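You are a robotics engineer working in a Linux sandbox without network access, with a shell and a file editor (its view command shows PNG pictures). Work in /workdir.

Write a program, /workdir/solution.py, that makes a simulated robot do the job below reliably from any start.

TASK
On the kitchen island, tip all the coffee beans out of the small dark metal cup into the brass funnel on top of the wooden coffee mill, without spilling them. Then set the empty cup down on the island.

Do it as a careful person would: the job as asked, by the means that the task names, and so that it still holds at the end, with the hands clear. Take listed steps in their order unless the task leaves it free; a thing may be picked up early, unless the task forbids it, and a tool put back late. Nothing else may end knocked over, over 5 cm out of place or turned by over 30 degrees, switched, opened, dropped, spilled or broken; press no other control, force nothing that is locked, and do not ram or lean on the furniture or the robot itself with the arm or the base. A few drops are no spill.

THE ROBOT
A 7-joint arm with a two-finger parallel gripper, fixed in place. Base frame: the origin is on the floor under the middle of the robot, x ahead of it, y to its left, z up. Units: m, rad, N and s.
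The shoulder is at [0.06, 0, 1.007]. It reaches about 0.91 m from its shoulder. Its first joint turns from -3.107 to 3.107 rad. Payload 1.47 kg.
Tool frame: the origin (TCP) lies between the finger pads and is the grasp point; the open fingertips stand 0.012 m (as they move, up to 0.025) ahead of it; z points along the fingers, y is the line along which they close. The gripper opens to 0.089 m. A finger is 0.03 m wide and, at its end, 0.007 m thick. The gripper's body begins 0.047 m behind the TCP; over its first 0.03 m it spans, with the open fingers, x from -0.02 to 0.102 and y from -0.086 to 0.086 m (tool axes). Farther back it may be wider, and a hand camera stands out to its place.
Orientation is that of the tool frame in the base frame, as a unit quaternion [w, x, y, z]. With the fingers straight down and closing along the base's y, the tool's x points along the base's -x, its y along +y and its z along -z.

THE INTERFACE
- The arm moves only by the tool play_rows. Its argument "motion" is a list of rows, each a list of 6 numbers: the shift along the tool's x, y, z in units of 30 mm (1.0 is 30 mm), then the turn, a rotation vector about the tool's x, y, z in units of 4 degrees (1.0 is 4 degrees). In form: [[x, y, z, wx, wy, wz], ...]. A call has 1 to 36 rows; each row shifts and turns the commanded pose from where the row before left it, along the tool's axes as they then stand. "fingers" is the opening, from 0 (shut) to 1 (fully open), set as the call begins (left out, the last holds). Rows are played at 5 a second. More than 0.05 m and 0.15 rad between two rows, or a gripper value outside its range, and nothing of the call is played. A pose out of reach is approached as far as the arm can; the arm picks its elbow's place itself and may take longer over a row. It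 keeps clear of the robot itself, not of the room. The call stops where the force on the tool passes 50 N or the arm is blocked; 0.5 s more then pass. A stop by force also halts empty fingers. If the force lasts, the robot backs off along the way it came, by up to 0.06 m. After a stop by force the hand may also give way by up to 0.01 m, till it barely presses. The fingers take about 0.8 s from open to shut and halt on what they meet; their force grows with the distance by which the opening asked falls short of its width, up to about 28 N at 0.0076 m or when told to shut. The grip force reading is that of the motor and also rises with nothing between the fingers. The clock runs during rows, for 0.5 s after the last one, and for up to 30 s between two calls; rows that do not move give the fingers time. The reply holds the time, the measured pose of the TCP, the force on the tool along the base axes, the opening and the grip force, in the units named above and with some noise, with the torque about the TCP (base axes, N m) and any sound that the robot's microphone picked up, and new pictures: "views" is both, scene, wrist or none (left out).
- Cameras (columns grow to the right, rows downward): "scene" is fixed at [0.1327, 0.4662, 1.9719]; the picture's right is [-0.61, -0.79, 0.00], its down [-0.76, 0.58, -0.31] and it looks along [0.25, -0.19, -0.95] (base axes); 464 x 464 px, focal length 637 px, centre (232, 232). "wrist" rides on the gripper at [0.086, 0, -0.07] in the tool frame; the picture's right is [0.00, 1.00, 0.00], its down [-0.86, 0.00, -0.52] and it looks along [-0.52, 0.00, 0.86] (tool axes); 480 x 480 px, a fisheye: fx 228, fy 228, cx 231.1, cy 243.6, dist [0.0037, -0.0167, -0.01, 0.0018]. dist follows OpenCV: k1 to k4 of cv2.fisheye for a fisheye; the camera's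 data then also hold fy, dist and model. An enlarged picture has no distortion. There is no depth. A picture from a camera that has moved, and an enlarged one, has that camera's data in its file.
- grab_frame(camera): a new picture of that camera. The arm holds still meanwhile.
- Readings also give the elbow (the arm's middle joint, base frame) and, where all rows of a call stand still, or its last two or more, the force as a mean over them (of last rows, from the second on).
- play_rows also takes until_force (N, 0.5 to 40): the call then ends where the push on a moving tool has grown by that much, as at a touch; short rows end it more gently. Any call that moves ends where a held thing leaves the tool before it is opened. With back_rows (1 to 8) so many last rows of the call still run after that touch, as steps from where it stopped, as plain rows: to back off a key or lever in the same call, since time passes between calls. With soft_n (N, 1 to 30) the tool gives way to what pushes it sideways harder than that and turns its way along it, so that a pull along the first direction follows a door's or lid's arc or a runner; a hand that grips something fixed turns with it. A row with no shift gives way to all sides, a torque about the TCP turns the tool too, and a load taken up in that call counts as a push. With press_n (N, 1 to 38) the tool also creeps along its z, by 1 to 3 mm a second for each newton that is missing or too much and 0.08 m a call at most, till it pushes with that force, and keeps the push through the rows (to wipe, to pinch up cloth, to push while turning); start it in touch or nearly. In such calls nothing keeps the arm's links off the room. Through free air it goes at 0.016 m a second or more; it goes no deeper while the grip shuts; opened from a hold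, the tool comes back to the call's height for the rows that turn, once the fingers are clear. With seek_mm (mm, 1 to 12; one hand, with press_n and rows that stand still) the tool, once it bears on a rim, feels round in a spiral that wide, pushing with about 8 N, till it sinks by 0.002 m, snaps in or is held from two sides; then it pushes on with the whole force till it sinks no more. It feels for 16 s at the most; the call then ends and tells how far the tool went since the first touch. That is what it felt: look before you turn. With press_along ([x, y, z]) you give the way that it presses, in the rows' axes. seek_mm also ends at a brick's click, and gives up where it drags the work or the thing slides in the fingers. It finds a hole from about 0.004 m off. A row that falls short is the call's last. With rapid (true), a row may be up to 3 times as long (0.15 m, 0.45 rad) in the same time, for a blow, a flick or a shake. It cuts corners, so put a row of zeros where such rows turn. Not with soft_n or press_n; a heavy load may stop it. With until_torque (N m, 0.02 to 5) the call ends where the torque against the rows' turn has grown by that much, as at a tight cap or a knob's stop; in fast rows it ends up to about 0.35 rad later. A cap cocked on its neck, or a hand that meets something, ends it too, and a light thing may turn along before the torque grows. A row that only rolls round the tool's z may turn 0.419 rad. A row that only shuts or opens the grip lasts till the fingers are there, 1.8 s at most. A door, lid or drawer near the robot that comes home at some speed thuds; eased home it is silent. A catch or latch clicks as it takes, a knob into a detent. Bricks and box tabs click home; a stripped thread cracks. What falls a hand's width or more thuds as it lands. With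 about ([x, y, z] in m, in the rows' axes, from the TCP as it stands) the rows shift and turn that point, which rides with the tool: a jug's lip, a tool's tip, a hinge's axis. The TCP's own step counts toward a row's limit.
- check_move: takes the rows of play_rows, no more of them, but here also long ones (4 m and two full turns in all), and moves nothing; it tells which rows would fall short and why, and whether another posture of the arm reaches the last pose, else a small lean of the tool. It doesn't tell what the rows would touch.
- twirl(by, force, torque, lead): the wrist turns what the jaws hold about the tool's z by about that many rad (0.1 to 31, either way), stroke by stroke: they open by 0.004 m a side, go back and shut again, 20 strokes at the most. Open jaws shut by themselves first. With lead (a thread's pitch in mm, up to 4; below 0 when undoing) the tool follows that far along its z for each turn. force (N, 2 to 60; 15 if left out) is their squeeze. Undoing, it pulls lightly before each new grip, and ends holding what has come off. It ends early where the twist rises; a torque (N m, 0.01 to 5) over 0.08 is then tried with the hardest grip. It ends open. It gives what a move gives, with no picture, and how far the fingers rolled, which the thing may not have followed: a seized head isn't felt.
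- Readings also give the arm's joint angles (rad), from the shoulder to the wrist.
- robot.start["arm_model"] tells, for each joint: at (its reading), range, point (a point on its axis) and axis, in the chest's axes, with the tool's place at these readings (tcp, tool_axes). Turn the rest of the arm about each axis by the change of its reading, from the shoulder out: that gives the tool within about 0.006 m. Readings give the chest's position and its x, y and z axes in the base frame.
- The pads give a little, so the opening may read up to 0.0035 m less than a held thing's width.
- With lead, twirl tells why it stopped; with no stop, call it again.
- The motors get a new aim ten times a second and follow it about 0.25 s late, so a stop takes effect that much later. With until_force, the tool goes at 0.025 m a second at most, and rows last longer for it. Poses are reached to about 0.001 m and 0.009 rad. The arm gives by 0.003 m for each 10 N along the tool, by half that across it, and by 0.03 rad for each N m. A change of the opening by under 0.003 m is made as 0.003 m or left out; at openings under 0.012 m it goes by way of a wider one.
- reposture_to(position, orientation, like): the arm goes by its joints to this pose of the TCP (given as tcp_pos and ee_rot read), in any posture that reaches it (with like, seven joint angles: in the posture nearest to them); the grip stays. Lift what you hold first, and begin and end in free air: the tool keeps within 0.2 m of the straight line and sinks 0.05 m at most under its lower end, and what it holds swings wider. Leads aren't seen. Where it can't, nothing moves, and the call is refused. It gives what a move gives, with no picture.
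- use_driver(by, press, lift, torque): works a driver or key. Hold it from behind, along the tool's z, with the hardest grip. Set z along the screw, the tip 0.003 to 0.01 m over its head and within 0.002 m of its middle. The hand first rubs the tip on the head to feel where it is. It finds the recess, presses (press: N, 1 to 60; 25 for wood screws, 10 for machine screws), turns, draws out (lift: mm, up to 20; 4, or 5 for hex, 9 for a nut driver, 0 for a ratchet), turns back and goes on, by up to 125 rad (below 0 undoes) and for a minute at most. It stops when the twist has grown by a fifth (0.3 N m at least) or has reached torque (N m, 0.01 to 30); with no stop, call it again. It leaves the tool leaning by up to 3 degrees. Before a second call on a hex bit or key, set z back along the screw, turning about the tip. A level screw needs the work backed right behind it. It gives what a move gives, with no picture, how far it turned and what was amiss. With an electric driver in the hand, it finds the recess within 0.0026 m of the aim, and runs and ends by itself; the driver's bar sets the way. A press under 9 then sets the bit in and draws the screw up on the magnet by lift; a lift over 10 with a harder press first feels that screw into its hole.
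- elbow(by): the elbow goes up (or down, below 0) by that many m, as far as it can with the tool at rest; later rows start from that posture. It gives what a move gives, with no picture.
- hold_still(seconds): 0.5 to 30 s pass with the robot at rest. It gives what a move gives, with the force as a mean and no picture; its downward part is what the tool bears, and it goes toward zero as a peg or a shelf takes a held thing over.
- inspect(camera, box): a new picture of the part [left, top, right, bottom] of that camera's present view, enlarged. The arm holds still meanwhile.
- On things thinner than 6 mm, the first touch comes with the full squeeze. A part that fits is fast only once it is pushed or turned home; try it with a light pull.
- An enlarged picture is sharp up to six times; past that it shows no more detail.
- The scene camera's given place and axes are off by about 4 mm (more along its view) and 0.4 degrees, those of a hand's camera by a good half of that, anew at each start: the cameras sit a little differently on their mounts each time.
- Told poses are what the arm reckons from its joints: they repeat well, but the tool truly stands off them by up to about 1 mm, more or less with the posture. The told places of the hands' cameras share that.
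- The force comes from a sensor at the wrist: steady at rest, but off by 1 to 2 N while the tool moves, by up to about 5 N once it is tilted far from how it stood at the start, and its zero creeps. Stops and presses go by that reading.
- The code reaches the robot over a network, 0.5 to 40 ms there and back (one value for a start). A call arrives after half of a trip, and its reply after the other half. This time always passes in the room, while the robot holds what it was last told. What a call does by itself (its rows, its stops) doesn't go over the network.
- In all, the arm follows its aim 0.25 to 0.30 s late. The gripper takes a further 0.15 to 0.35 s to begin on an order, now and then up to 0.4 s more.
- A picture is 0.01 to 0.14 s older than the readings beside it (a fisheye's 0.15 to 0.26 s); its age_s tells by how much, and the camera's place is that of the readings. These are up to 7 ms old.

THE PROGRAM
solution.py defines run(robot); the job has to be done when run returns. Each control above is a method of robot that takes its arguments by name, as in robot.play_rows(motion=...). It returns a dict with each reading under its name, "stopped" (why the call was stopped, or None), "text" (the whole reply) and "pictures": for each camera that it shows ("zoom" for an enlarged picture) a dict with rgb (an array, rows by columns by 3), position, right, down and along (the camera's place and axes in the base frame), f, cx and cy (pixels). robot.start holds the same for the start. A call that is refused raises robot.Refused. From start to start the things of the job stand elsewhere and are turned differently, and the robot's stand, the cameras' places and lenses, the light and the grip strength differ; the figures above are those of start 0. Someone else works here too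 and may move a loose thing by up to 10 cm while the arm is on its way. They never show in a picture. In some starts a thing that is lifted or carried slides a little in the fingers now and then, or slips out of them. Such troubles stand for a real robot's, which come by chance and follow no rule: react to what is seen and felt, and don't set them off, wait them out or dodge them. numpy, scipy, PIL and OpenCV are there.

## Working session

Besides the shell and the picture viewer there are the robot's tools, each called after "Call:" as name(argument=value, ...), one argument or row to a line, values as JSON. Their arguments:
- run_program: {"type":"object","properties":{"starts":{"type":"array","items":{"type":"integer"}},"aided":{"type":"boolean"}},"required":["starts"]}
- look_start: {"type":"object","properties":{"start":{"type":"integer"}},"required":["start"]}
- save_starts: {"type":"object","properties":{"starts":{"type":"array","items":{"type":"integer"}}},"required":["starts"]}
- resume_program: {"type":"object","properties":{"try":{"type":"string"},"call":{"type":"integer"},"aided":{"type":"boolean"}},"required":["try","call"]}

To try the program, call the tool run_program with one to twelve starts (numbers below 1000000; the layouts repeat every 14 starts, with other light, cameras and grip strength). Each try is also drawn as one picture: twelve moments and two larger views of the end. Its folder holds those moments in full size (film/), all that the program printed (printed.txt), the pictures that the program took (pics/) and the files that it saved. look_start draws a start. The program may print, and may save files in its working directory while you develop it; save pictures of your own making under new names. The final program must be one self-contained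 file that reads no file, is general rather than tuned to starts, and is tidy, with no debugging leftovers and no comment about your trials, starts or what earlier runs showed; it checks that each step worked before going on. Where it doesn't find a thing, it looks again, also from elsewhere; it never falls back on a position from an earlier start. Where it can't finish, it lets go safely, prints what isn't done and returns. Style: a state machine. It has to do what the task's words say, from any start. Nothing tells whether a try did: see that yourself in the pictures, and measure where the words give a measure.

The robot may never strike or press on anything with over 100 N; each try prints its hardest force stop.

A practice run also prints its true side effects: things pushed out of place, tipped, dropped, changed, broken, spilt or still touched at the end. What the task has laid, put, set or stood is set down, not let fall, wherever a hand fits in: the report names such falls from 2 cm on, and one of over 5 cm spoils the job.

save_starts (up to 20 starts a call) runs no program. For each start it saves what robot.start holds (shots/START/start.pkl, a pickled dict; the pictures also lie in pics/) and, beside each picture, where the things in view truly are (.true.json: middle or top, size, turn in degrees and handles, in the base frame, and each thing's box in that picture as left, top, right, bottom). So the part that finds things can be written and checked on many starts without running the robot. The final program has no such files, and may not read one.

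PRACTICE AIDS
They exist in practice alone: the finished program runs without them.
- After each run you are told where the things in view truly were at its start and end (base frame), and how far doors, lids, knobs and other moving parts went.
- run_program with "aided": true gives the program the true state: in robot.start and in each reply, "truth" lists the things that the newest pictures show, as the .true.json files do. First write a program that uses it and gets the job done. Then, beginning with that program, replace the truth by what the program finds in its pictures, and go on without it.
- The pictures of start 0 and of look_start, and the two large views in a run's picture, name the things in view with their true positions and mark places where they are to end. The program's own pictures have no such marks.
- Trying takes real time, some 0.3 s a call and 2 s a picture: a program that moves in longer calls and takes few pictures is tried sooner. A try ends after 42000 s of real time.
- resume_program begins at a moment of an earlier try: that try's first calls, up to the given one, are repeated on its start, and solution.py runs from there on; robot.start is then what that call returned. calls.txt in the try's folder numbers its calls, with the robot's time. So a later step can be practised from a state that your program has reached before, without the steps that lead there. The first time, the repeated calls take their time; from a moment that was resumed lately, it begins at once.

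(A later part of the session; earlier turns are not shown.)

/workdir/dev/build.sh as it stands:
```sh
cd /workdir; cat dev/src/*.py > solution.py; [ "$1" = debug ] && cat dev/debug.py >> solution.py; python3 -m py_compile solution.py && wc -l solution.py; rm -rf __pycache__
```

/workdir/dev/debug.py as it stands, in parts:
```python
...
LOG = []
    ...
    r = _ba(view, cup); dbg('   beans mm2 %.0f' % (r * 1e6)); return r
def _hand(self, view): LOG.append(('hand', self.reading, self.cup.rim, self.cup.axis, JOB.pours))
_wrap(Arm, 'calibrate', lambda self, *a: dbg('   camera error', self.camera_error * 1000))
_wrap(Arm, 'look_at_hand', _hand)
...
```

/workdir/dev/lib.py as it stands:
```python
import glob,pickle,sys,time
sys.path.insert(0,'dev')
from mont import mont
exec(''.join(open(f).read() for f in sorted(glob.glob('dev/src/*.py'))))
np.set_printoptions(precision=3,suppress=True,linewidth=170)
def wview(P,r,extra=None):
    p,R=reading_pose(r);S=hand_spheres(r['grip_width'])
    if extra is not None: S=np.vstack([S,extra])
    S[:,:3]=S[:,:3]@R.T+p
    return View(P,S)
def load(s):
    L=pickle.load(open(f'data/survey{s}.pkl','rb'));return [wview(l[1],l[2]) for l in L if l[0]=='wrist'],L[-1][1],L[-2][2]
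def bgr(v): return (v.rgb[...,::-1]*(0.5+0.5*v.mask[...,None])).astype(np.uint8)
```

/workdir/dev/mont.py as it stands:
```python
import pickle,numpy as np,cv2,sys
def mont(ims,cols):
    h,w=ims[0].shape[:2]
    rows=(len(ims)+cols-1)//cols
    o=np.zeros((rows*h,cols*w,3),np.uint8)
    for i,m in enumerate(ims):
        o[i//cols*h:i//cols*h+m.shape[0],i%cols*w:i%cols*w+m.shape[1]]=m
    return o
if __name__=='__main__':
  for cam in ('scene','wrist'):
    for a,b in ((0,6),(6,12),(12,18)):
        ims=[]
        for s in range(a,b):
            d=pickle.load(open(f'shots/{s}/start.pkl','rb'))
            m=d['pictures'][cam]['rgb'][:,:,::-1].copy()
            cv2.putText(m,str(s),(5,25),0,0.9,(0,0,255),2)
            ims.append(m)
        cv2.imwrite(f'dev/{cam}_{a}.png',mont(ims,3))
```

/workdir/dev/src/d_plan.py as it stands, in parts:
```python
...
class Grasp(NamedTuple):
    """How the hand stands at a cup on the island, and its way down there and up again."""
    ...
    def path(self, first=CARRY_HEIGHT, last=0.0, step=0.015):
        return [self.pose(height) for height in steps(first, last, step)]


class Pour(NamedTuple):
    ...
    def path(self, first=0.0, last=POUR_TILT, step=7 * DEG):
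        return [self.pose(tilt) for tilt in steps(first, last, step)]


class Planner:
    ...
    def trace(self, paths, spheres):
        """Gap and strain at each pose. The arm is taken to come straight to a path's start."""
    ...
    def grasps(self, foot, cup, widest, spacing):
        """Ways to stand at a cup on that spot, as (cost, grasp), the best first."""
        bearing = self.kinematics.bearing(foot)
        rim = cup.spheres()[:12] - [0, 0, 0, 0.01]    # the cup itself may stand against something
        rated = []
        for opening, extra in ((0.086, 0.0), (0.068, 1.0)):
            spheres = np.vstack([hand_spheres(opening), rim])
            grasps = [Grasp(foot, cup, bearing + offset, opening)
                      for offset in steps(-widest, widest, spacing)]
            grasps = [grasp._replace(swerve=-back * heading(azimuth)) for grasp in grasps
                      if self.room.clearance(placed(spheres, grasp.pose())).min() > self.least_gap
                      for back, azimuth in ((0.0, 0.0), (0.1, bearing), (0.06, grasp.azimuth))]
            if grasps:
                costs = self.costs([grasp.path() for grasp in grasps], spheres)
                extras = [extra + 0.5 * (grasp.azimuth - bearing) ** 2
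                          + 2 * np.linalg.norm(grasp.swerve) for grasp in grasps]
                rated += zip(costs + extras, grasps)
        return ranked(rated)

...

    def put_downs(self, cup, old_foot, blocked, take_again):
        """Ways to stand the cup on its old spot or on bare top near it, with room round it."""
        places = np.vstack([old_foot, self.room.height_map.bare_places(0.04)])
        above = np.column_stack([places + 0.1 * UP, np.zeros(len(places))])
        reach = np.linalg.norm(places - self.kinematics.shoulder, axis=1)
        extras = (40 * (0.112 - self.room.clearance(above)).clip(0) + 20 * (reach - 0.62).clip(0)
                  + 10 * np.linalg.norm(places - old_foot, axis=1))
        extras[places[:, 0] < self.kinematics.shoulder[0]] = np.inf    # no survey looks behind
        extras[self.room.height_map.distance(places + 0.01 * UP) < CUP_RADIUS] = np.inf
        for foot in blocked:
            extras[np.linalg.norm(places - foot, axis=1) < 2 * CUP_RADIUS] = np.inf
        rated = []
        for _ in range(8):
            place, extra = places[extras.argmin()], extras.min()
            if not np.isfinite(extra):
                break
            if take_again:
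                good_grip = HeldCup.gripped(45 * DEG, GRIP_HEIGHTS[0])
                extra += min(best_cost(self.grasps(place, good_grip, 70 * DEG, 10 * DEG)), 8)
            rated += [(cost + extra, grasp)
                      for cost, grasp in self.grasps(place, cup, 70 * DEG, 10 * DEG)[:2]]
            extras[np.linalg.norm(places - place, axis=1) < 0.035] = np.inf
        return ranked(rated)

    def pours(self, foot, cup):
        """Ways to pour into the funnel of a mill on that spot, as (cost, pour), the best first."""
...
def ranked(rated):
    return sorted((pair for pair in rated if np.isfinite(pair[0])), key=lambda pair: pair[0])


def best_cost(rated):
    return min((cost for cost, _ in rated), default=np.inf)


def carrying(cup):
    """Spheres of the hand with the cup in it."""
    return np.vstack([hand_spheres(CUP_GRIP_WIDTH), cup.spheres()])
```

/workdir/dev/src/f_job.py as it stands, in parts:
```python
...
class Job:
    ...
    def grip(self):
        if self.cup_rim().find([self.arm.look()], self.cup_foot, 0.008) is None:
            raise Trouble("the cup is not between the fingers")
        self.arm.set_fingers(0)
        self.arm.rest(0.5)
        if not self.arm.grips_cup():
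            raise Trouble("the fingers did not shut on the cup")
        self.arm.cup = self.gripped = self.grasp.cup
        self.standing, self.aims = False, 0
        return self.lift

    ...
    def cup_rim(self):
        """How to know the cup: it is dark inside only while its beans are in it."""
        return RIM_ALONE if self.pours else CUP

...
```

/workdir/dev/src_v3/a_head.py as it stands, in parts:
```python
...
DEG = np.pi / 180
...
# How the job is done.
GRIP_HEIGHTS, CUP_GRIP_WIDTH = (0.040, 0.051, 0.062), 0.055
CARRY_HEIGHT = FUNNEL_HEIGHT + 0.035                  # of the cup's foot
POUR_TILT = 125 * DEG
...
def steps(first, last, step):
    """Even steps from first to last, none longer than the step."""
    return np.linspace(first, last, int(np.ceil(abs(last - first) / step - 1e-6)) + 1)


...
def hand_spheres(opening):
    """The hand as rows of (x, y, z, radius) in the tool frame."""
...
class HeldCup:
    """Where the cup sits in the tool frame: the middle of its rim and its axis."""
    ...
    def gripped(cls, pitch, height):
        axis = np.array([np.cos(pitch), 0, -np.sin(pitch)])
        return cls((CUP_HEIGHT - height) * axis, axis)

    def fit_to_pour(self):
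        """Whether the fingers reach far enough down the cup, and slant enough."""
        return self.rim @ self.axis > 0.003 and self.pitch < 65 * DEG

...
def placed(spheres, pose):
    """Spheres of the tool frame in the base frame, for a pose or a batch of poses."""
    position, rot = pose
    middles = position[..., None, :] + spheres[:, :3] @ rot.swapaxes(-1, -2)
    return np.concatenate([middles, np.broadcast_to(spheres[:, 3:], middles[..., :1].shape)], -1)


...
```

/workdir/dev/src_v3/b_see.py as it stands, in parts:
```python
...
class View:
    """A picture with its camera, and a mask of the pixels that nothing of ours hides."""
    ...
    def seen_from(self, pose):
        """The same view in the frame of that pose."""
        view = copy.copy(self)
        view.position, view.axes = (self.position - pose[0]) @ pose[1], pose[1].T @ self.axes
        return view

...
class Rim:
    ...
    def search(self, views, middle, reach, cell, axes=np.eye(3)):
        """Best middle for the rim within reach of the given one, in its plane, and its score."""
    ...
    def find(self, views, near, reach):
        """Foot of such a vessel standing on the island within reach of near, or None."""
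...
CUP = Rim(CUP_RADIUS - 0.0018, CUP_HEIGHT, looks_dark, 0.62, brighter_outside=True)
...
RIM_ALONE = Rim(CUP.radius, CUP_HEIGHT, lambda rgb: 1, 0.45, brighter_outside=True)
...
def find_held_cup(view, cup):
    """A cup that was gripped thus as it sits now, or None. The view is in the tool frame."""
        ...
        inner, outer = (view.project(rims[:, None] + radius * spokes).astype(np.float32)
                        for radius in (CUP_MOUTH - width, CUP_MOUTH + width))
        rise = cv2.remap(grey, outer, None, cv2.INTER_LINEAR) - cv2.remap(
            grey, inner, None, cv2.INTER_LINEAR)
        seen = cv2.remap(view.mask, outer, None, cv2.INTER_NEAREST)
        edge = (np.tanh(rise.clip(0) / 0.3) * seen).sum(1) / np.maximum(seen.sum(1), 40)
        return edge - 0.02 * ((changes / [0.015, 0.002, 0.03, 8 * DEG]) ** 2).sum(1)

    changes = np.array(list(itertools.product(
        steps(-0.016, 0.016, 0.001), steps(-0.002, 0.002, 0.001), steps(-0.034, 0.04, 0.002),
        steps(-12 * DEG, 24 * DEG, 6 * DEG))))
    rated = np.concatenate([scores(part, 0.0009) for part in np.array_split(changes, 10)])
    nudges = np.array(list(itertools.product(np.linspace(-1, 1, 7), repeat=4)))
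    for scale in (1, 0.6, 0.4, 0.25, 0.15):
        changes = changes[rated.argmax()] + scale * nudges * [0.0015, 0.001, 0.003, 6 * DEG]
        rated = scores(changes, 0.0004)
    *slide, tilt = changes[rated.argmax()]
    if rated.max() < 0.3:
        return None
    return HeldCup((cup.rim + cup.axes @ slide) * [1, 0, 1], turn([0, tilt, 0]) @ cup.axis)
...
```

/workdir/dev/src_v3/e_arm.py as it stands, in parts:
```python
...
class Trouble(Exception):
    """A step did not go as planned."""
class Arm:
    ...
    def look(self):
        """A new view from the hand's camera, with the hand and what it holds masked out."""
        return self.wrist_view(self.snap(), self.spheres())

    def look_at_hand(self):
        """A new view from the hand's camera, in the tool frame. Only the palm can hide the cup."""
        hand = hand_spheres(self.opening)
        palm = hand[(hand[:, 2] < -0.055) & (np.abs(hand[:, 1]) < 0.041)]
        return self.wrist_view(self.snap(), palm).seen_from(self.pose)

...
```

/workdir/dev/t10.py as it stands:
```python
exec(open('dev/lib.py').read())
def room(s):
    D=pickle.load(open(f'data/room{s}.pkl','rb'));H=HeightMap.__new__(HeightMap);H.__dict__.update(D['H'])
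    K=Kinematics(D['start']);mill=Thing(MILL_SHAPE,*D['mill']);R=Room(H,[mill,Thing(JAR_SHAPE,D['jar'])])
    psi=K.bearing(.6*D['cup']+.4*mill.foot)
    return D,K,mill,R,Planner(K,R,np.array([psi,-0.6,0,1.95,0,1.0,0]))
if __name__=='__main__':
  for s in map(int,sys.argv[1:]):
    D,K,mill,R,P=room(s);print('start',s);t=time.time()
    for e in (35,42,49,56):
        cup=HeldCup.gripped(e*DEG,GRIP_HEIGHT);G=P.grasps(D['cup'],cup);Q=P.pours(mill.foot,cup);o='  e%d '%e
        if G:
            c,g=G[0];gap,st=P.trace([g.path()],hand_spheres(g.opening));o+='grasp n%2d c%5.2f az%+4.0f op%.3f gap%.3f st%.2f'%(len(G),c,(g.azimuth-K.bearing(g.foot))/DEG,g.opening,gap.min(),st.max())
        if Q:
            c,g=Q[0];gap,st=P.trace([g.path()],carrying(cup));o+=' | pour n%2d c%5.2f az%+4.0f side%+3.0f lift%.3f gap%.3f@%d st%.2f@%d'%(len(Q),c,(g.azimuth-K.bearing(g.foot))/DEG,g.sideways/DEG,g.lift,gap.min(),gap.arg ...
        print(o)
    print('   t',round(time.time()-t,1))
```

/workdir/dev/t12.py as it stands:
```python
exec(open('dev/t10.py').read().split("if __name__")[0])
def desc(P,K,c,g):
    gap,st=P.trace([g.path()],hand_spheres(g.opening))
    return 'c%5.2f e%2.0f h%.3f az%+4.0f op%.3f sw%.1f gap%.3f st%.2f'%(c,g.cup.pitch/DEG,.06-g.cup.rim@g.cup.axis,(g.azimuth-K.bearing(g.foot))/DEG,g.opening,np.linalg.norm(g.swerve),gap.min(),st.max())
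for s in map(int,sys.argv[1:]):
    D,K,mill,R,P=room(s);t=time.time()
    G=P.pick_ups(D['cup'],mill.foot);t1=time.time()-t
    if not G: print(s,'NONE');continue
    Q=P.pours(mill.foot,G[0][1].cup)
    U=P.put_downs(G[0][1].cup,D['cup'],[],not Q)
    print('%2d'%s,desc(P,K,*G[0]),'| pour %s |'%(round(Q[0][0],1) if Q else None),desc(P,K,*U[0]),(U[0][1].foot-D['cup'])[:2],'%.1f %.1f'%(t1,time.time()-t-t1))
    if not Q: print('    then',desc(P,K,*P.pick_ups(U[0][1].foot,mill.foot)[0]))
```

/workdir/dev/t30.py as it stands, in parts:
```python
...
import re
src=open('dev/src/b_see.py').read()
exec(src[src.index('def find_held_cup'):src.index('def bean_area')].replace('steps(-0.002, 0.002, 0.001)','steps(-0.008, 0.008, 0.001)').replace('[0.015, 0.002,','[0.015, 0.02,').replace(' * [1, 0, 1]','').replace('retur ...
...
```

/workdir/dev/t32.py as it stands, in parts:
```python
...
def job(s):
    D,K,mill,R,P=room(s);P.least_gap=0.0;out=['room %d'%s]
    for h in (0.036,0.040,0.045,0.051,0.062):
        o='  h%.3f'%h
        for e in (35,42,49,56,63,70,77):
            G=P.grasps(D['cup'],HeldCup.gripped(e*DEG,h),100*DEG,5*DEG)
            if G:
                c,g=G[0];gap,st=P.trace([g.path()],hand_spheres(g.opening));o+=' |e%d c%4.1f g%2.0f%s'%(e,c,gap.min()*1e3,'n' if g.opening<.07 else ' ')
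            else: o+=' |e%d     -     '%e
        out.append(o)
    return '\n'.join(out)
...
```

View /workdir/dev/m.png

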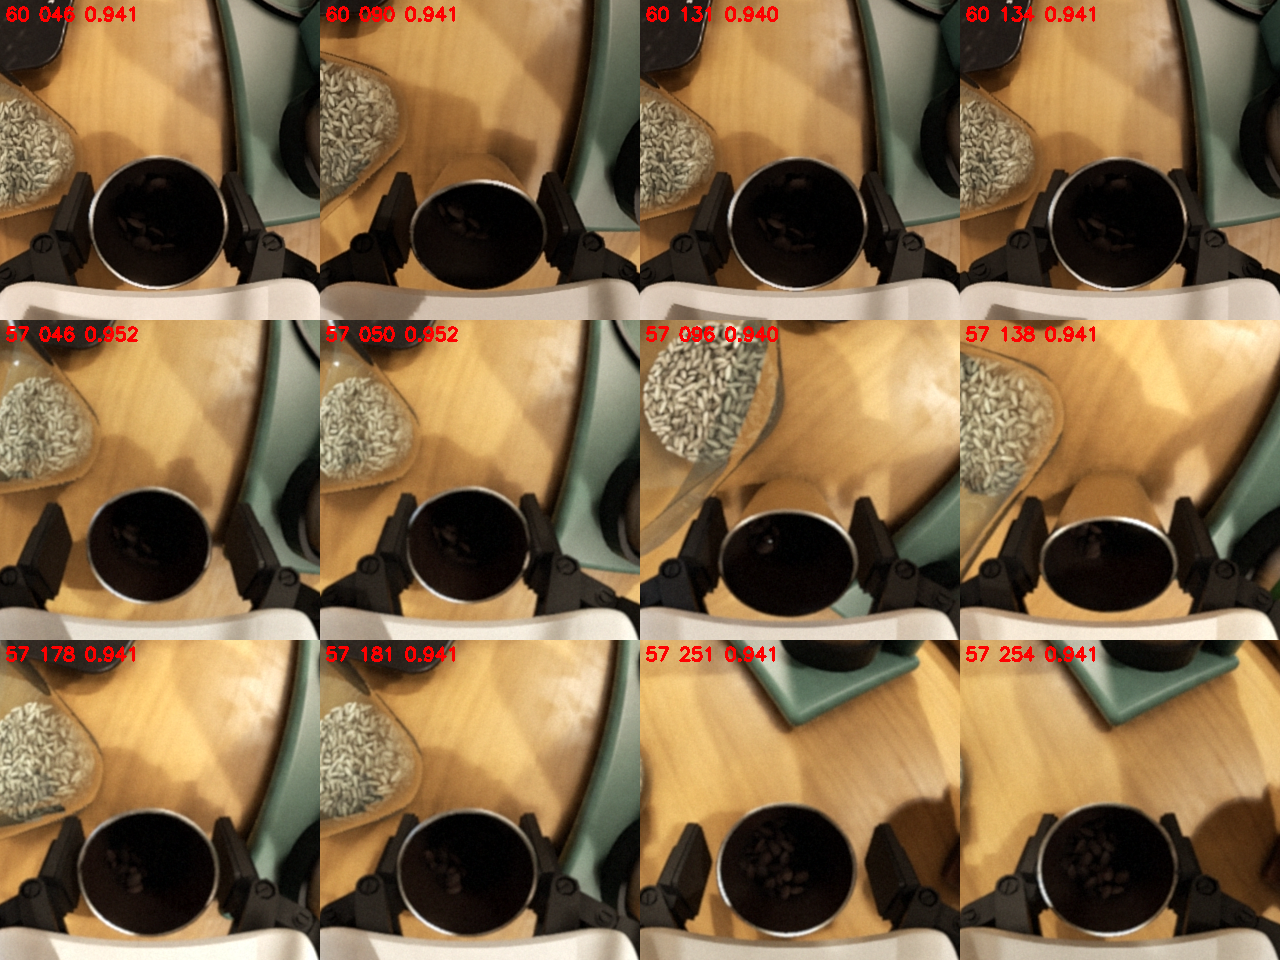

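```bash
cd /workdir && cat > dev/t34.py <<'E'
# score of the check before gripping, with the whole hand or only the palm masked
exec(open('dev/lib.py').read())
import json,re
for run in sys.argv[1:]:
    D=open(run+'/debug.txt').read()
    m=re.search(r'camera error \[(.*?)\]',D);err=np.array(m.group(1).split(),float)/1000
    ops=[];op=None
    for l in D.split('\n'):
        z=re.search(r'plan Grasp.*\((0\.0\d+), arr',l)
        if z: op=float(z.group(1))
        if l.startswith('== grip'): ops.append(op)
    last=None;o=[]
    for f in sorted(glob.glob(run+'/pics/*_wrist.json')):
        J=json.load(open(f));A=np.column_stack([J[k] for k in('right','down','along')])
        T=np.column_stack([[0,1,0],[-0.856,0,-0.517],[-0.517,0,0.856]])
        R=A@T.T;p=np.array(J['position'])-R@[0.086,0,-0.07]
        if p[2]<0.97 and (last is None or np.linalg.norm(p-last)>0.004) and ops:
            J['rgb']=cv2.imread(f[:-4]+'png')[...,::-1];hand=hand_spheres(ops.pop(0))
            palm=hand[(hand[:,2]<-0.055)&(np.abs(hand[:,1])<0.041)];s=[]
            for S in (hand,palm):
                v=View(J,placed(S,(p,R)),R@err);mid=np.array([p[0],p[1],0.96])
                a,_=CUP.search([v],mid,0.008,0.0015);a,sc=CUP.search([v],a,0.005,0.001);s.append('%.2f'%sc)
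                _,sc2=RIM_ALONE.search([v],a,0.002,0.001)
            s.append('%.2f'%sc2)
            o.append('/'.join(s)+' %.0f'%(1e3*np.linalg.norm(a-mid)))
        last=p
    print(run[5:],o)
E
python3 dev/t34.py runs/02[0127]_start*; python3 - <<'E'
import glob,re,collections
T=collections.defaultdict(lambda:[0,0,0]);U=collections.defaultdict(lambda:[0,0,0])
for f in sorted(glob.glob('/workdir/runs/02[0-27]_*/debug.txt')):
    L=open(f).read().split('\n');plan=None;s=int(re.search(r'start(\d+)',f).group(1))
    for i,l in enumerate(L):
        if 'plan Grasp' in l: plan=re.search(r'e (\d+) rim (\S+)',l).groups()
        if l.startswith('== lift'):
            k=0
            for m in L[i+1:]:
                if m.startswith('=='): break
                z=re.search(r'held \[\s*(\S+)\s+(\S+)\s+(\S+?)\s*\]',m)
                if z and float(z.group(3))<-3: k=1
                if 'left the tool' in m: k=2
            T[plan][k]+=1;U[s%14][k]+=1
for k in sorted(T): print(k,T[k])
for k in sorted(U): print(k,U[k])
E
```

```text
020_start0 ['0.72/0.72/0.72 2', '0.73/0.74/0.74 2', '0.76/0.77/0.77 2', '0.73/0.74/0.74 2']
020_start1 ['0.93/0.93/0.93 1', '0.86/0.86/0.86 0']
020_start2 ['0.87/0.87/0.87 0']
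020_start3 ['0.76/0.78/0.78 0']
020_start4 ['0.93/0.94/0.94 2', '0.78/0.79/0.79 2']
020_start5 ['0.86/0.86/0.86 2']
020_start6 ['0.82/0.82/0.82 1']
021_start1 ['0.94/0.94/0.94 2']
021_start21 ['0.97/0.97/0.97 2']
021_start22 ['0.83/0.83/0.83 1']
021_start23 ['0.76/0.77/0.77 1']
021_start24 ['0.89/0.89/0.89 1']
021_start25 ['0.89/0.89/0.90 2', '0.91/0.91/0.91 0']
021_start26 ['0.64/0.67/0.67 0']
021_start27 ['0.72/0.72/0.72 0']
022_start28 ['0.92/0.92/0.92 3', '0.91/0.92/0.92 2', '0.90/0.90/0.90 2', '0.94/0.94/0.94 2']
022_start29 ['0.86/0.86/0.86 1']
022_start30 ['0.94/0.94/0.94 1', '0.91/0.91/0.91 2']
022_start31 ['0.76/0.75/0.75 1', '0.84/0.84/0.84 2']
022_start32 ['0.90/0.91/0.91 0']
022_start33 ['0.88/0.88/0.88 0']
022_start34 ['0.87/0.88/0.88 2']
022_start35 ['0.89/0.89/0.89 2']
022_start36 ['0.82/0.82/0.82 2']
022_start39 ['0.94/0.94/0.94 2', '0.93/0.93/0.93 2']
022_start40 ['0.91/0.91/0.91 2', '0.91/0.91/0.91 1']
022_start42 ['0.67/0.67/0.67 2', '0.71/0.71/0.71 0']
027_start46 ['0.87/0.87/0.87 0']
027_start53 ['0.92/0.92/0.92 1', '0.92/0.92/0.92 2', '0.95/0.95/0.95 1', '0.91/0.92/0.92 3']
027_start54 ['0.77/0.79/0.79 1']
027_start56 ['0.64/0.64/0.64 2', '0.75/0.75/0.75 1']
027_start57 ['0.89/0.89/0.89 1', '0.58/0.62/0.62 2', '0.64/0.63/0.63 2', '0.85/0.82/0.82 0', '0.84/0.84/0.84 2']
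027_start59 ['0.81/0.82/0.82 1']
027_start60 ['0.63/0.67/0.67 1', '0.56/0.55/0.55 1', '0.61/0.66/0.66 2']
027_start63 ['0.92/0.92/0.92 2']
('35', '0.009') [1, 0, 0]
('42', '0.009') [1, 1, 0]
('49', '0.009') [1, 0, 0]
('49', '0.020') [23, 1, 1]
('56', '0.009') [2, 0, 3]
('56', '0.020') [8, 2, 3]
('70', '-0.002') [3, 0, 1]
('77', '0.009') [1, 0, 0]
('77', '0.020') [3, 0, 0]
0 [9, 1, 2]
1 [4, 0, 3]
2 [2, 1, 0]
3 [3, 1, 0]
4 [4, 1, 0]
5 [2, 0, 0]
6 [2, 0, 0]
7 [3, 0, 0]
8 [2, 0, 0]
9 [1, 0, 0]
10 [1, 0, 0]
11 [6, 0, 2]
12 [3, 0, 1]
13 [1, 0, 0]
```

```bash
cd /workdir && cat > dev/t35.py <<'E'
# how the cup sat at each look, with the width read
import glob,pickle,re,numpy as np
for f in sorted(glob.glob('runs/02[0-27]_*/debug.txt')):
    run=f.split('/')[1];L=open(f).read().split('\n');H=pickle.load(open(f'runs/{run}/log.pkl','rb'))
    hs=[h[1] for h in H];k=0;line=''
    for l in L:
        z=re.search(r'plan Grasp.*e (\d+) rim (\S+)',l)
        if z: plan=z.groups()
        if l.startswith('== lift'):
            if line: print(line)
            line='%s e%s d%s:'%(run[4:],*plan)
        if l.startswith('=='): st=l.split()[1][0]
        if 'left the tool' in l: line+=' OUT'
        z=re.search(r'held \[\s*(\S+)\s.*depth (\S+) pitch (\S+)',l)
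        if z: line+=' %s%.0f(%.1f)'%(st,1e3*float(z.group(2)),1e3*hs[k]['grip_width']);k+=1
        if 'beans mm2' in l or 'held None' in l: k+=1
    print(line,'F%.0f'%hs[0]['finger_force'] if hs else '')
E
python3 dev/t35.py
cat > dev/t36.py <<'E'
# the in-hand fit as the check before gripping
exec(open('dev/lib.py').read())
import json,re
for run in sys.argv[1:]:
    D=open(run+'/debug.txt').read()
    m=re.search(r'camera error \[(.*?)\]',D);err=np.array(m.group(1).split(),float)/1000
    ops=[];op=None
    for l in D.split('\n'):
        z=re.search(r'plan Grasp.*e (\d+) rim (\S+).*\((0\.0\d+), arr',l)
        if z: op=list(map(float,z.groups()))
        if l.startswith('== grip'): ops.append(op)
    last=None;o=[]
    for f in sorted(glob.glob(run+'/pics/*_wrist.json')):
        J=json.load(open(f));A=np.column_stack([J[k] for k in('right','down','along')])
        T=np.column_stack([[0,1,0],[-0.856,0,-0.517],[-0.517,0,0.856]])
        R=A@T.T;p=np.array(J['position'])-R@[0.086,0,-0.07]
        if p[2]<0.97 and (last is None or np.linalg.norm(p-last)>0.004) and ops:
            e,d,w=ops.pop(0)
            J['rgb']=cv2.imread(f[:-4]+'png')[...,::-1];hand=hand_spheres(w)
            palm=hand[(hand[:,2]<-0.055)&(np.abs(hand[:,1])<0.041)]
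            g=HeldCup.gripped(e*DEG,0.06-d)
            c=find_held_cup(View(J,placed(palm,(p,R)),R@err).seen_from((p,R)),g)
            o.append(None if c is None else ((c.rim-g.rim)@g.axes*1e3).round(1)[[0,2]].tolist())
        last=p
    print(run[5:],o)
E
python3 dev/t36.py runs/02[0127]_start*
```

```text
start0 e77 d0.020: l20(55.3) s21(55.3)
start0 e56 d0.020: l22(55.5) p24(54.0) p27(53.5) s46(52.0)
start0 e56 d0.020: OUT
start0 e56 d0.020: l21(54.0) p26(53.5) p25(53.5) c35(52.5) s35(52.5) F27
start1 e56 d0.009: OUT
start1 e56 d0.020: OUT 
start2 e49 d0.020: l21(54.3) p20(54.3) p20(54.3) c21(54.3) s21(54.3) F28
start3 e56 d0.020: l21(54.7) p24(54.0) p24(54.0) c26(53.5) s30(53.3) F28
start4 e42 d0.009: l-17(55.6) s-18(55.6)
start4 e49 d0.020: l21(54.8) p21(54.8) p21(54.8) c32(52.7) s31(52.7) F23
start5 e49 d0.020: l20(54.3) p21(54.0) p24(54.0) c27(53.6) s26(53.6) F27
start6 e49 d0.020: l21(54.8) p21(54.8) p21(54.8) c21(54.8) s21(54.8) F27
start1 e56 d0.009: l8(54.1) p8(54.1) p8(54.1) c9(54.1) s8(54.1) F28
start21 e35 d0.009: l8(55.2) p7(55.2) p8(55.2) c8(55.2) s8(55.2) F28
start22 e49 d0.020: l25(54.0) p28(53.3) p28(53.3) c32(52.8) s37(52.1) F26
start23 e49 d0.020: l22(54.0) p22(54.0) p22(54.0) c23(54.0) s23(54.0) F28
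start24 e49 d0.020: l21(54.8) p21(54.8) p21(54.8) c21(54.8) s21(54.8) F28
start25 e70 d-0.002: l-0(54.0) s3(54.0)
start25 e49 d0.020: l21(55.1) p21(55.1) p21(55.1) c23(54.0) s23(54.0) F27
start26 e56 d0.020: l21(54.9) p21(54.9) p22(54.9) c23(54.3) s22(54.3) F26
start27 e49 d0.020: l22(55.3) p22(55.3) p22(55.3) c22(55.3) s22(55.3) F26
start28 e77 d0.009: l7(55.2) s7(55.2)
start28 e56 d0.020: l13(54.0) p23(54.0) p24(54.0) s27(53.5)
start28 e56 d0.020: OUT
start28 e49 d0.020: l22(54.0) p34(52.4) p36(52.1) c44(51.2) s44(51.2) F28
start29 e56 d0.009: l9(54.7) p9(54.7) p9(54.7) c9(54.7) s9(54.7) F28
start30 e49 d0.020: l-3(54.0) s-3(54.0)
start30 e49 d0.020: l19(54.7) p19(54.7) p19(54.7) c21(54.3) s20(54.3) F27
start31 e56 d0.020: l-20(55.0) s-19(55.0)
start31 e49 d0.020: l21(55.0) p28(53.0) p28(53.0) c29(53.0) s29(53.0) F27
start32 e49 d0.020: l20(55.1) p20(55.1) p20(55.1) c22(54.8) s23(54.0) F28
start33 e49 d0.020: l21(54.0) p21(54.0) p20(54.0) c20(54.0) s38(52.0) F27
start34 e49 d0.020: l24(53.5) p29(53.2) p29(53.2) c31(52.9) s31(52.9) F26
start35 e42 d0.009: l9(55.2) p10(55.2) p10(54.1) c11(54.1) s12(54.1) F27
start36 e49 d0.020: l21(54.0) p33(52.6) p33(52.6) c44(51.1) s44(51.1) F28
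start39 e70 d-0.002: l0(54.0) s0(54.0)
start39 e49 d0.020: l22(54.0) p38(52.0) p38(52.0) c40(51.5) s40(51.5) F27
start40 e56 d0.009: OUT
start40 e49 d0.020: l21(54.8) p23(54.1) p23(54.1) c30(53.1) s34(52.8) F26
start42 e77 d0.020: l22(54.7) s22(54.7)
start42 e56 d0.020: l22(54.3) p22(54.3) p22(54.3) c23(54.3) s22(54.3) F28
start46 e49 d0.009: l10(55.2) p10(55.2) p10(55.2) c10(55.2) s10(55.2) F28
start53 e70 d-0.002: OUT
start53 e70 d-0.002: l-2(54.4) s-2(54.4)
start53 e49 d0.020: OUT
start53 e49 d0.020: l19(55.2) p19(55.2) p21(54.4) c21(54.4) s21(54.4) F25
start54 e56 d0.020: l21(54.9) p21(54.9) p21(54.9) c22(54.9) s21(54.9) F20
start56 e77 d0.020: l22(54.3) s21(54.3)
start56 e49 d0.020: l21(55.2) p21(55.2) p21(55.2) c22(55.2) s21(55.2) F27
start57 e56 d0.009: OUT
start57 e56 d0.020: l21(54.7) p33(52.8) p33(52.8) s38(52.1)
start57 e49 d0.020: l21(54.7) p21(54.3) p23(54.0) c24(54.0) s24(54.0) F23
start59 e56 d0.020: l21(55.3) p22(55.3) p22(55.3) c22(55.3) s22(55.3) F27
start60 e49 d0.020: l22(55.1) p29(53.2) p28(53.2) c35(52.4) s35(52.4) F27
start63 e49 d0.020: l20(54.8) p21(54.8) p21(54.8) c21(54.8) s21(54.8) F28
020_start0 [[0.4, 0.0], [-0.2, 0.3], [-0.2, 0.4], [-0.5, 0.2]]
020_start1 [[0.5, -0.5], [0.1, 0.0]]
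020_start2 [[0.3, 0.0]]
020_start3 [[0.1, -0.1]]
020_start4 [[0.4, -0.1], [0.4, 0.5]]
020_start5 [[1.1, -0.7]]
020_start6 [[0.9, 0.5]]
021_start1 [[0.1, -1.2]]
021_start21 [[-0.2, -2.3]]
021_start22 [[-1.1, 0.3]]
021_start23 [[0.7, 1.5]]
021_start24 [[0.8, -0.2]]
021_start25 [[1.5, -0.8], [0.5, 0.2]]
021_start26 [[-0.1, 1.0]]
021_start27 [[-0.0, 0.9]]
022_start28 [[1.6, -1.7], [1.1, -0.6], [-0.9, -0.3], [0.9, -1.4]]
022_start29 [[0.7, -0.1]]
022_start30 [[-0.1, -1.5], [0.8, -1.4]]
022_start31 [[-0.9, -0.1], [-0.3, -0.1]]
022_start32 [[0.6, -0.5]]
022_start33 [[-0.1, -0.1]]
022_start34 [[0.0, -0.4]]
022_start35 [[-1.2, -0.3]]
022_start36 [[0.9, -0.2]]
022_start39 [[1.4, -1.7], [0.2, -1.2]]
022_start40 [[-1.4, -1.5], [-0.5, -0.7]]
022_start42 [[1.3, 0.8], [-0.8, 0.2]]
027_start46 [[-0.2, 0.6]]
027_start53 [[0.6, -1.6], [0.4, -1.0], [-0.5, -0.7], [1.5, -1.3]]
027_start54 [[-0.8, 0.0]]
027_start56 [[0.6, 0.9], [0.2, 0.3]]
027_start57 [[-0.1, -0.1], [1.3, 1.5], [0.2, 1.0], [-0.2, 1.0], [-0.2, 0.3]]
027_start59 [[-0.6, 0.0]]
027_start60 [[-0.6, 1.3], [-0.0, 1.8], [-0.1, 1.8]]
027_start63 [[1.4, -0.1]]
```

```bash
cd /workdir && cat > dev/t37.py <<'E'
exec(open('dev/t10.py').read().split("if __name__")[0])
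from multiprocessing import Pool
def job(s):
    D,K,mill,R,P=room(s);out=['room %d'%s]
    for e in (35,42,49,56,63):
        o='  e%d'%e
        for d in (0.020,0.027,0.033,0.039,0.045):
            cup=HeldCup.gripped(e*DEG,0.06-d);Q=P.pours(mill.foot,cup)
            if Q:
                c,q=Q[0];gap,st=P.trace([q.path()],carrying(cup));o+=' |d%2.0f c%4.1f g%2.0f s%+3.0f l%1.0f'%(d*1e3,c,gap.min()*1e3,q.sideways/DEG,q.lift*1e3)
            else: o+=' |d%2.0f        -        '%(d*1e3)
        out.append(o)
    return '\n'.join(out)
if __name__=='__main__':
    with Pool(2) as p:
        for o in p.imap(job,map(int,sys.argv[1:])): print(o,flush=True)
E
OMP_NUM_THREADS=1 python3 dev/t37.py 0 1 6 12; sed -i 's/for h in (0.036,0.040,0.045,0.051,0.062)/for h in (0.033,0.040)/' dev/t32.py;  OMP_NUM_THREADS=1 python3 dev/t32.py 0 1 2 3 4 5 6 7 8 9 10 11 12 13
```

```text
room 0
  e35 |d20 c 3.4 g16 s-32 l6 |d27 c 3.4 g16 s-32 l6 |d33 c 3.5 g15 s-32 l6 |d39 c 3.5 g16 s-32 l6 |d45 c 3.5 g15 s-32 l6
  e42 |d20 c 3.5 g16 s-32 l6 |d27 c 3.6 g16 s-32 l6 |d33 c 3.6 g16 s-32 l6 |d39 c 3.8 g15 s-32 l6 |d45 c 4.1 g10 s-32 l0
  e49 |d20 c 3.6 g17 s-32 l6 |d27 c 3.7 g16 s-32 l6 |d33 c 4.0 g11 s-32 l0 |d39 c 5.5 g 7 s+45 l0 |d45        -        
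  e56 |d20 c 3.9 g11 s+32 l0 |d27 c 5.0 g 9 s+45 l0 |d33 c 7.8 g 4 s+45 l0 |d39        -         |d45        -        
  e63 |d20 c 8.4 g 5 s+45 l6 |d27        -         |d33        -         |d39        -         |d45        -        
room 1
  e35 |d20 c 3.6 g16 s+32 l6 |d27 c 3.6 g16 s+32 l6 |d33 c 3.7 g15 s+32 l6 |d39 c 3.7 g16 s+32 l6 |d45 c 3.7 g15 s+32 l6
  e42 |d20 c 3.8 g16 s+32 l6 |d27 c 3.9 g16 s+32 l6 |d33 c 3.9 g16 s+32 l6 |d39 c 4.0 g15 s+32 l6 |d45 c 4.4 g10 s+32 l0
  e49 |d20 c 3.9 g17 s+32 l6 |d27 c 4.0 g16 s+32 l6 |d33 c 4.2 g11 s+32 l0 |d39 c 5.9 g 7 s+45 l0 |d45        -        
  e56 |d20 c 4.2 g11 s+32 l0 |d27 c 5.3 g 9 s+45 l0 |d33 c 8.1 g 4 s+45 l0 |d39        -         |d45        -        
  e63 |d20 c 8.7 g 5 s+45 l6 |d27        -         |d33        -         |d39        -         |d45        -        
room 6
  e35 |d20 c 3.5 g16 s-32 l6 |d27 c 3.5 g16 s-32 l6 |d33 c 3.6 g15 s-32 l6 |d39 c 3.5 g16 s-32 l6 |d45 c 3.6 g15 s-32 l6
  e42 |d20 c 3.6 g16 s+32 l6 |d27 c 3.7 g16 s+32 l6 |d33 c 3.7 g16 s+32 l6 |d39 c 3.8 g15 s+32 l6 |d45 c 4.2 g10 s+32 l0
  e49 |d20 c 3.7 g17 s+32 l6 |d27 c 3.8 g16 s+32 l6 |d33 c 4.1 g11 s+32 l0 |d39 c 5.7 g 7 s+45 l0 |d45        -        
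  e56 |d20 c 4.1 g11 s+32 l0 |d27 c 5.2 g 9 s+45 l0 |d33 c 8.0 g 4 s+45 l0 |d39        -         |d45        -        
  e63 |d20 c 8.5 g 5 s+45 l6 |d27        -         |d33        -         |d39        -         |d45        -        
room 12
  e35 |d20 c 3.5 g16 s+32 l6 |d27 c 3.5 g16 s-32 l6 |d33 c 3.6 g15 s-32 l6 |d39 c 3.6 g16 s-32 l6 |d45 c 3.6 g15 s-32 l6
  e42 |d20 c 3.6 g16 s+32 l6 |d27 c 3.7 g16 s+32 l6 |d33 c 3.7 g16 s+32 l6 |d39 c 3.9 g15 s+32 l6 |d45 c 4.2 g10 s+32 l0
  e49 |d20 c 3.7 g17 s+32 l6 |d27 c 3.9 g16 s+32 l6 |d33 c 4.1 g11 s+32 l0 |d39 c 5.7 g 7 s+45 l0 |d45        -        
  e56 |d20 c 4.1 g11 s+32 l0 |d27 c 5.2 g 9 s+45 l0 |d33 c 8.0 g 4 s+45 l0 |d39        -         |d45        -        
  e63 |d20 c 8.6 g 5 s+45 l6 |d27        -         |d33        -         |d39        -         |d45        -        
room 0
  h0.033 |e35     -      |e42     -      |e49     -      |e56     -      |e63 c12.5 g 0n |e70 c 9.1 g 3n |e77 c 8.4 g 5n
  h0.040 |e35     -      |e42     -      |e49     -      |e56     -      |e63 c12.5 g 0n |e70 c 7.1 g 5  |e77 c 5.6 g 7 
room 1
  h0.033 |e35 c10.2 g 2n |e42 c 6.4 g 7n |e49 c 5.4 g 8n |e56 c 4.9 g10n |e63 c 5.0 g 9n |e70 c 5.1 g11n |e77 c 5.8 g 7n
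  h0.040 |e35 c 8.4 g 4n |e42 c 4.8 g11n |e49 c 4.4 g11n |e56 c 4.2 g12n |e63 c 4.2 g11n |e70 c 4.7 g10n |e77 c 4.8 g 7 
room 2
  h0.033 |e35 c 5.1 g13  |e42 c 2.5 g19  |e49 c 1.4 g24  |e56 c 1.1 g21  |e63 c 1.0 g20  |e70 c 1.0 g20  |e77 c 0.8 g21 
  h0.040 |e35 c 4.0 g19  |e42 c 1.9 g25  |e49 c 1.0 g25  |e56 c 0.7 g25  |e63 c 0.6 g25  |e70 c 0.6 g24  |e77 c 0.6 g24 
room 3
  h0.033 |e35 c 6.4 g11n |e42 c 5.9 g10n |e49 c 4.3 g11n |e56 c 4.1 g11n |e63 c 4.1 g10n |e70 c 4.7 g 9n |e77 c 5.4 g 7n
  h0.040 |e35 c 6.1 g11n |e42 c 5.5 g11n |e49 c 4.2 g11n |e56 c 4.0 g11n |e63 c 3.7 g11n |e70 c 3.5 g12n |e77 c 4.1 g 8 
room 4
  h0.033 |e35     -      |e42     -      |e49 c 8.3 g 3n |e56     -      |e63 c10.6 g 3n |e70 c 7.7 g 4n |e77 c 8.8 g 3n
  h0.040 |e35     -      |e42 c10.2 g 1  |e49 c 8.0 g 4n |e56     -      |e63 c11.4 g 3n |e70 c 6.6 g 6n |e77 c 7.3 g 5n
room 5
  h0.033 |e35 c 2.7 g19  |e42 c 1.6 g24  |e49 c 1.1 g24  |e56 c 0.8 g24  |e63 c 0.6 g25  |e70 c 0.5 g27  |e77 c 0.7 g26 
  h0.040 |e35 c 2.5 g20  |e42 c 1.5 g24  |e49 c 0.9 g24  |e56 c 0.6 g26  |e63 c 0.5 g30  |e70 c 0.5 g27  |e77 c 0.7 g26 
room 6
  h0.033 |e35 c 3.4 g16  |e42 c 1.4 g16  |e49 c 0.4 g26  |e56 c 0.4 g26  |e63 c 0.4 g27  |e70 c 0.6 g24  |e77 c 0.8 g22 
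  h0.040 |e35 c 2.6 g11  |e42 c 0.6 g23  |e49 c 0.2 g33  |e56 c 0.2 g33  |e63 c 0.2 g33  |e70 c 0.4 g28  |e77 c 0.6 g23 
room 7
  h0.033 |e35 c 2.6 g15n |e42 c 2.5 g15n |e49 c 2.1 g22  |e56 c 1.9 g24  |e63 c 1.8 g23  |e70 c 1.7 g23  |e77 c 1.6 g23 
  h0.040 |e35 c 1.7 g15  |e42 c 1.7 g14  |e49 c 1.7 g15  |e56 c 1.5 g21  |e63 c 1.5 g24  |e70 c 1.4 g26  |e77 c 1.4 g26 
room 8
  h0.033 |e35 c 1.5 g15  |e42 c 1.1 g18  |e49 c 0.9 g20  |e56 c 0.8 g21  |e63 c 0.8 g20  |e70 c 0.8 g20  |e77 c 1.5 g16 
  h0.040 |e35 c 0.8 g20  |e42 c 0.7 g22  |e49 c 0.5 g23  |e56 c 0.5 g24  |e63 c 0.6 g23  |e70 c 0.6 g22  |e77 c 1.1 g19 
room 9
  h0.033 |e35 c 1.6 g15  |e42 c 0.8 g20  |e49 c 0.5 g26  |e56 c 0.4 g26  |e63 c 0.4 g27  |e70 c 0.4 g28  |e77 c 0.3 g28 
  h0.040 |e35 c 0.7 g22  |e42 c 0.5 g25  |e49 c 0.3 g28  |e56 c 0.2 g32  |e63 c 0.2 g34  |e70 c 0.2 g34  |e77 c 0.2 g33 
room 10
  h0.033 |e35 c 2.9 g10  |e42 c 1.8 g14  |e49 c 0.8 g25  |e56 c 0.5 g26  |e63 c 0.4 g27  |e70 c 0.4 g28  |e77 c 0.7 g23 
  h0.040 |e35 c 1.2 g17  |e42 c 0.9 g19  |e49 c 0.5 g32  |e56 c 0.3 g33  |e63 c 0.2 g33  |e70 c 0.2 g32  |e77 c 0.5 g27 
room 11
  h0.033 |e35     -      |e42     -      |e49     -      |e56     -      |e63     -      |e70     -      |e77     -     
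  h0.040 |e35     -      |e42     -      |e49     -      |e56     -      |e63     -      |e70     -      |e77     -     
room 12
  h0.033 |e35 c 6.1 g 4  |e42 c 8.3 g 6n |e49 c 5.6 g 7n |e56 c 4.6 g 8n |e63 c 4.1 g10n |e70 c 3.3 g10  |e77 c 3.0 g14n
  h0.040 |e35 c 5.6 g10n |e42 c 5.8 g11n |e49 c 3.8 g12n |e56 c 3.4 g12n |e63 c 3.2 g11  |e70 c 2.6 g13  |e77 c 2.3 g14 
room 13
  h0.033 |e35 c 4.0 g12  |e42 c 2.0 g18  |e49 c 0.6 g23  |e56 c 0.4 g26  |e63 c 0.4 g27  |e70 c 0.4 g28  |e77 c 0.4 g27 
  h0.040 |e35 c 2.7 g18  |e42 c 1.1 g18  |e49 c 0.3 g30  |e56 c 0.3 g30  |e63 c 0.3 g31  |e70 c 0.3 g31  |e77 c 0.4 g28 
```

```bash
cd /workdir && python3 - <<'E'
p='dev/src/a_head.py';s=open(p).read()
s=s.replace("""GRIP_HEIGHTS, CUP_GRIP_WIDTH = (0.040, 0.051, 0.062), 0.055
""","""GRIP_COSTS = {0.033: 0, 0.040: 3, 0.051: 5, 0.062: 7}  # by height; safest well under the rim
CUP_GRIP_WIDTH = 0.055
""")
open(p,'w').write(s)
p='dev/src/d_plan.py';s=open(p).read()
a=s.index("        rated = []\n        for pitch, height in itertools.product(np.arange(35");b=s.index("    def put_downs")
s=s[:a]+"""        rated = []
        for pitch in np.arange(35, 80, 7) * DEG:
            crept_up = HeldCup.gripped(pitch, 0.024)    # the squeeze may drive the tapered cup up
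            pour_cost = best_cost(self.pours(mill_foot, crept_up))
            for height, grip_cost in GRIP_COSTS.items():
                cup = HeldCup.gripped(pitch, height)
                extra = grip_cost + min(pour_cost if cup.fit_to_pour() else np.inf, 9)
                rated += [(cost + extra, grasp)
                          for cost, grasp in self.grasps(foot, cup, 100 * DEG, 5 * DEG)[:3]]
        return ranked(rated)

"""+s[b:]
s=s.replace("HeldCup.gripped(45 * DEG, GRIP_HEIGHTS[0])","HeldCup.gripped(45 * DEG, min(GRIP_COSTS))")
open(p,'w').write(s)
p='dev/src/b_see.py';s=open(p).read()
s=s.replace("""    changes = np.array(list(itertools.product(
        steps(-0.016, 0.016, 0.001), steps(-0.002, 0.002, 0.001), steps(-0.034, 0.04, 0.002),
        steps(-12 * DEG, 24 * DEG, 6 * DEG))))
""","""    changes = np.array(list(itertools.product(
        steps(-0.016, 0.016, 0.001), steps(-0.002, 0.002, 0.001),
        steps(-0.026, 0.05, 0.002) - cup.rim @ cup.axis, steps(-12 * DEG, 24 * DEG, 6 * DEG))))
""")
open(p,'w').write(s)
p='dev/src/f_job.py';s=open(p).read()
s=s.replace("""        if self.cup_rim().find([self.arm.look()], self.cup_foot, 0.008) is None:
            raise Trouble("the cup is not between the fingers")
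""","""        cup = find_held_cup(self.arm.look_at_hand(), self.grasp.cup)
        if cup is None or np.linalg.norm(cup.rim - self.grasp.cup.rim) > 0.008:
            raise Trouble("the cup is not between the fingers")
""")
open(p,'w').write(s)
p='dev/debug.py';s=open(p).read()
s=s.replace("def _hand(self, view): LOG.append(('hand', self.reading, self.cup.rim, self.cup.axis, JOB.pours))","def _hand(self, view):\n    cup = self.cup or JOB.grasp.cup; LOG.append(('hand', self.reading, cup.rim, cup.axis, JOB.pours))")
open(p,'w').write(s)
E
grep -n GRIP_HEIGHTS dev/src/*.py; sh dev/build.sh debug; (OMP_NUM_THREADS=1 timeout 550 python3 dev/t12.py 0 1 2 3 4 5 6 > /tmp/a.txt 2>&1 & OMP_NUM_THREADS=1 timeout 550 python3 dev/t12.py 7 8 9 10 11 12 13 > /tmp/b.txt 2>&1; wait); cat /tmp/a.txt /tmp/b.txt; python3 dev/t36.py runs/027_start* runs/022_start3*
```

```text
1350 solution.py
 0 c17.40 e77 h0.033 az +80 op0.068 sw0.1 gap0.005 st0.34 | pour None | c 3.86 e77 h0.033 az  +0 op0.086 sw0.0 gap0.029 st0.00 [-0.045 -0.117] 3.5 2.9
    then c 5.10 e49 h0.033 az  +0 op0.086 sw0.0 gap0.023 st0.00
 1 c10.15 e49 h0.033 az +45 op0.068 sw0.0 gap0.008 st0.36 | pour 4.0 | c 1.45 e49 h0.033 az  +0 op0.086 sw0.0 gap0.025 st0.00 [-0.053 -0.064] 7.1 2.0
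 2 c 5.84 e49 h0.033 az -40 op0.086 sw0.0 gap0.024 st0.60 | pour 3.7 | c 1.95 e49 h0.033 az  +0 op0.086 sw0.0 gap0.025 st0.00 [-0.08   0.087] 15.0 1.8
 3 c 8.83 e49 h0.033 az -25 op0.068 sw0.0 gap0.011 st0.45 | pour 3.8 | c 2.42 e49 h0.033 az -10 op0.086 sw0.0 gap0.021 st0.08 [-0.071 -0.04 ] 7.1 1.7
 4 c13.12 e49 h0.033 az +30 op0.068 sw0.1 gap0.003 st0.18 | pour 4.1 | c 2.39 e49 h0.033 az  +0 op0.086 sw0.0 gap0.024 st0.00 [-0.009 -0.089] 5.5 1.8
 5 c 5.41 e42 h0.033 az -25 op0.086 sw0.1 gap0.024 st0.89 | pour 3.8 | c 2.91 e42 h0.033 az  +0 op0.086 sw0.0 gap0.016 st0.00 [-0.075 -0.023] 11.7 2.0
 6 c 4.99 e49 h0.033 az  +0 op0.086 sw0.0 gap0.026 st0.00 | pour 3.8 | c 2.24 e49 h0.033 az +20 op0.086 sw0.0 gap0.026 st0.35 [-0.07  -0.039] 13.5 1.9
 7 c 6.50 e35 h0.033 az  +0 op0.068 sw0.0 gap0.015 st0.00 | pour 3.9 | c 3.31 e35 h0.033 az  +0 op0.068 sw0.0 gap0.015 st0.00 [0. 0.] 15.3 1.7
 8 c 4.99 e42 h0.033 az  +0 op0.086 sw0.0 gap0.018 st0.00 | pour 3.8 | c 1.99 e42 h0.033 az  +0 op0.086 sw0.0 gap0.018 st0.00 [0. 0.] 15.5 2.1
 9 c 4.48 e42 h0.033 az  -5 op0.086 sw0.0 gap0.020 st0.02 | pour 3.6 | c 1.70 e42 h0.033 az  +0 op0.086 sw0.0 gap0.023 st0.00 [0.002 0.095] 16.2 2.0
10 c 5.37 e49 h0.033 az +15 op0.086 sw0.0 gap0.025 st0.29 | pour 3.8 | c 1.82 e49 h0.033 az +20 op0.086 sw0.0 gap0.026 st0.34 [0. 0.] 14.3 1.5
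11 c20.44 e70 h0.062 az -25 op0.086 sw0.1 gap0.007 st0.09 | pour None | c 4.17 e70 h0.062 az  +0 op0.086 sw0.0 gap0.033 st0.00 [-0.118 -0.168] 3.7 3.3
    then c 5.25 e42 h0.033 az  +0 op0.086 sw0.0 gap0.016 st0.00
12 c 9.65 e35 h0.033 az  +0 op0.086 sw0.0 gap0.004 st0.00 | pour 3.5 | c 3.58 e35 h0.033 az  +0 op0.086 sw0.0 gap0.015 st0.00 [-0.077  0.027] 11.4 1.1
13 c 5.39 e49 h0.033 az  -5 op0.086 sw0.0 gap0.023 st0.01 | pour 4.0 | c 2.36 e49 h0.033 az  +0 op0.086 sw0.0 gap0.022 st0.00 [0. 0.] 13.1 1.5
027_start46 [[-0.2, 0.6]]
027_start53 [[0.6, -1.6], [0.4, -1.0], [-0.5, -0.7], [1.5, -1.4]]
027_start54 [[-0.8, -0.0]]
027_start56 [[0.6, 0.8], [0.2, 0.3]]
027_start57 [[-0.0, -0.1], [1.3, 1.4], [0.2, 0.9], [-0.1, 1.0], [-0.2, 0.3]]
027_start59 [[-0.6, -0.0]]
027_start60 [[-0.6, 1.3], [-0.0, 1.7], [-0.1, 1.7]]
027_start63 [[1.4, -0.2]]
022_start30 [[-0.1, -1.6], [0.8, -1.4]]
022_start31 [[-0.9, -0.2], [-0.3, -0.1]]
022_start32 [[0.5, -0.5]]
022_start33 [[-0.1, -0.2]]
022_start34 [[-0.0, -0.4]]
022_start35 [[-1.2, -0.3]]
022_start36 [[0.9, -0.3]]
022_start39 [[1.4, -1.7], [0.2, -1.3]]
```

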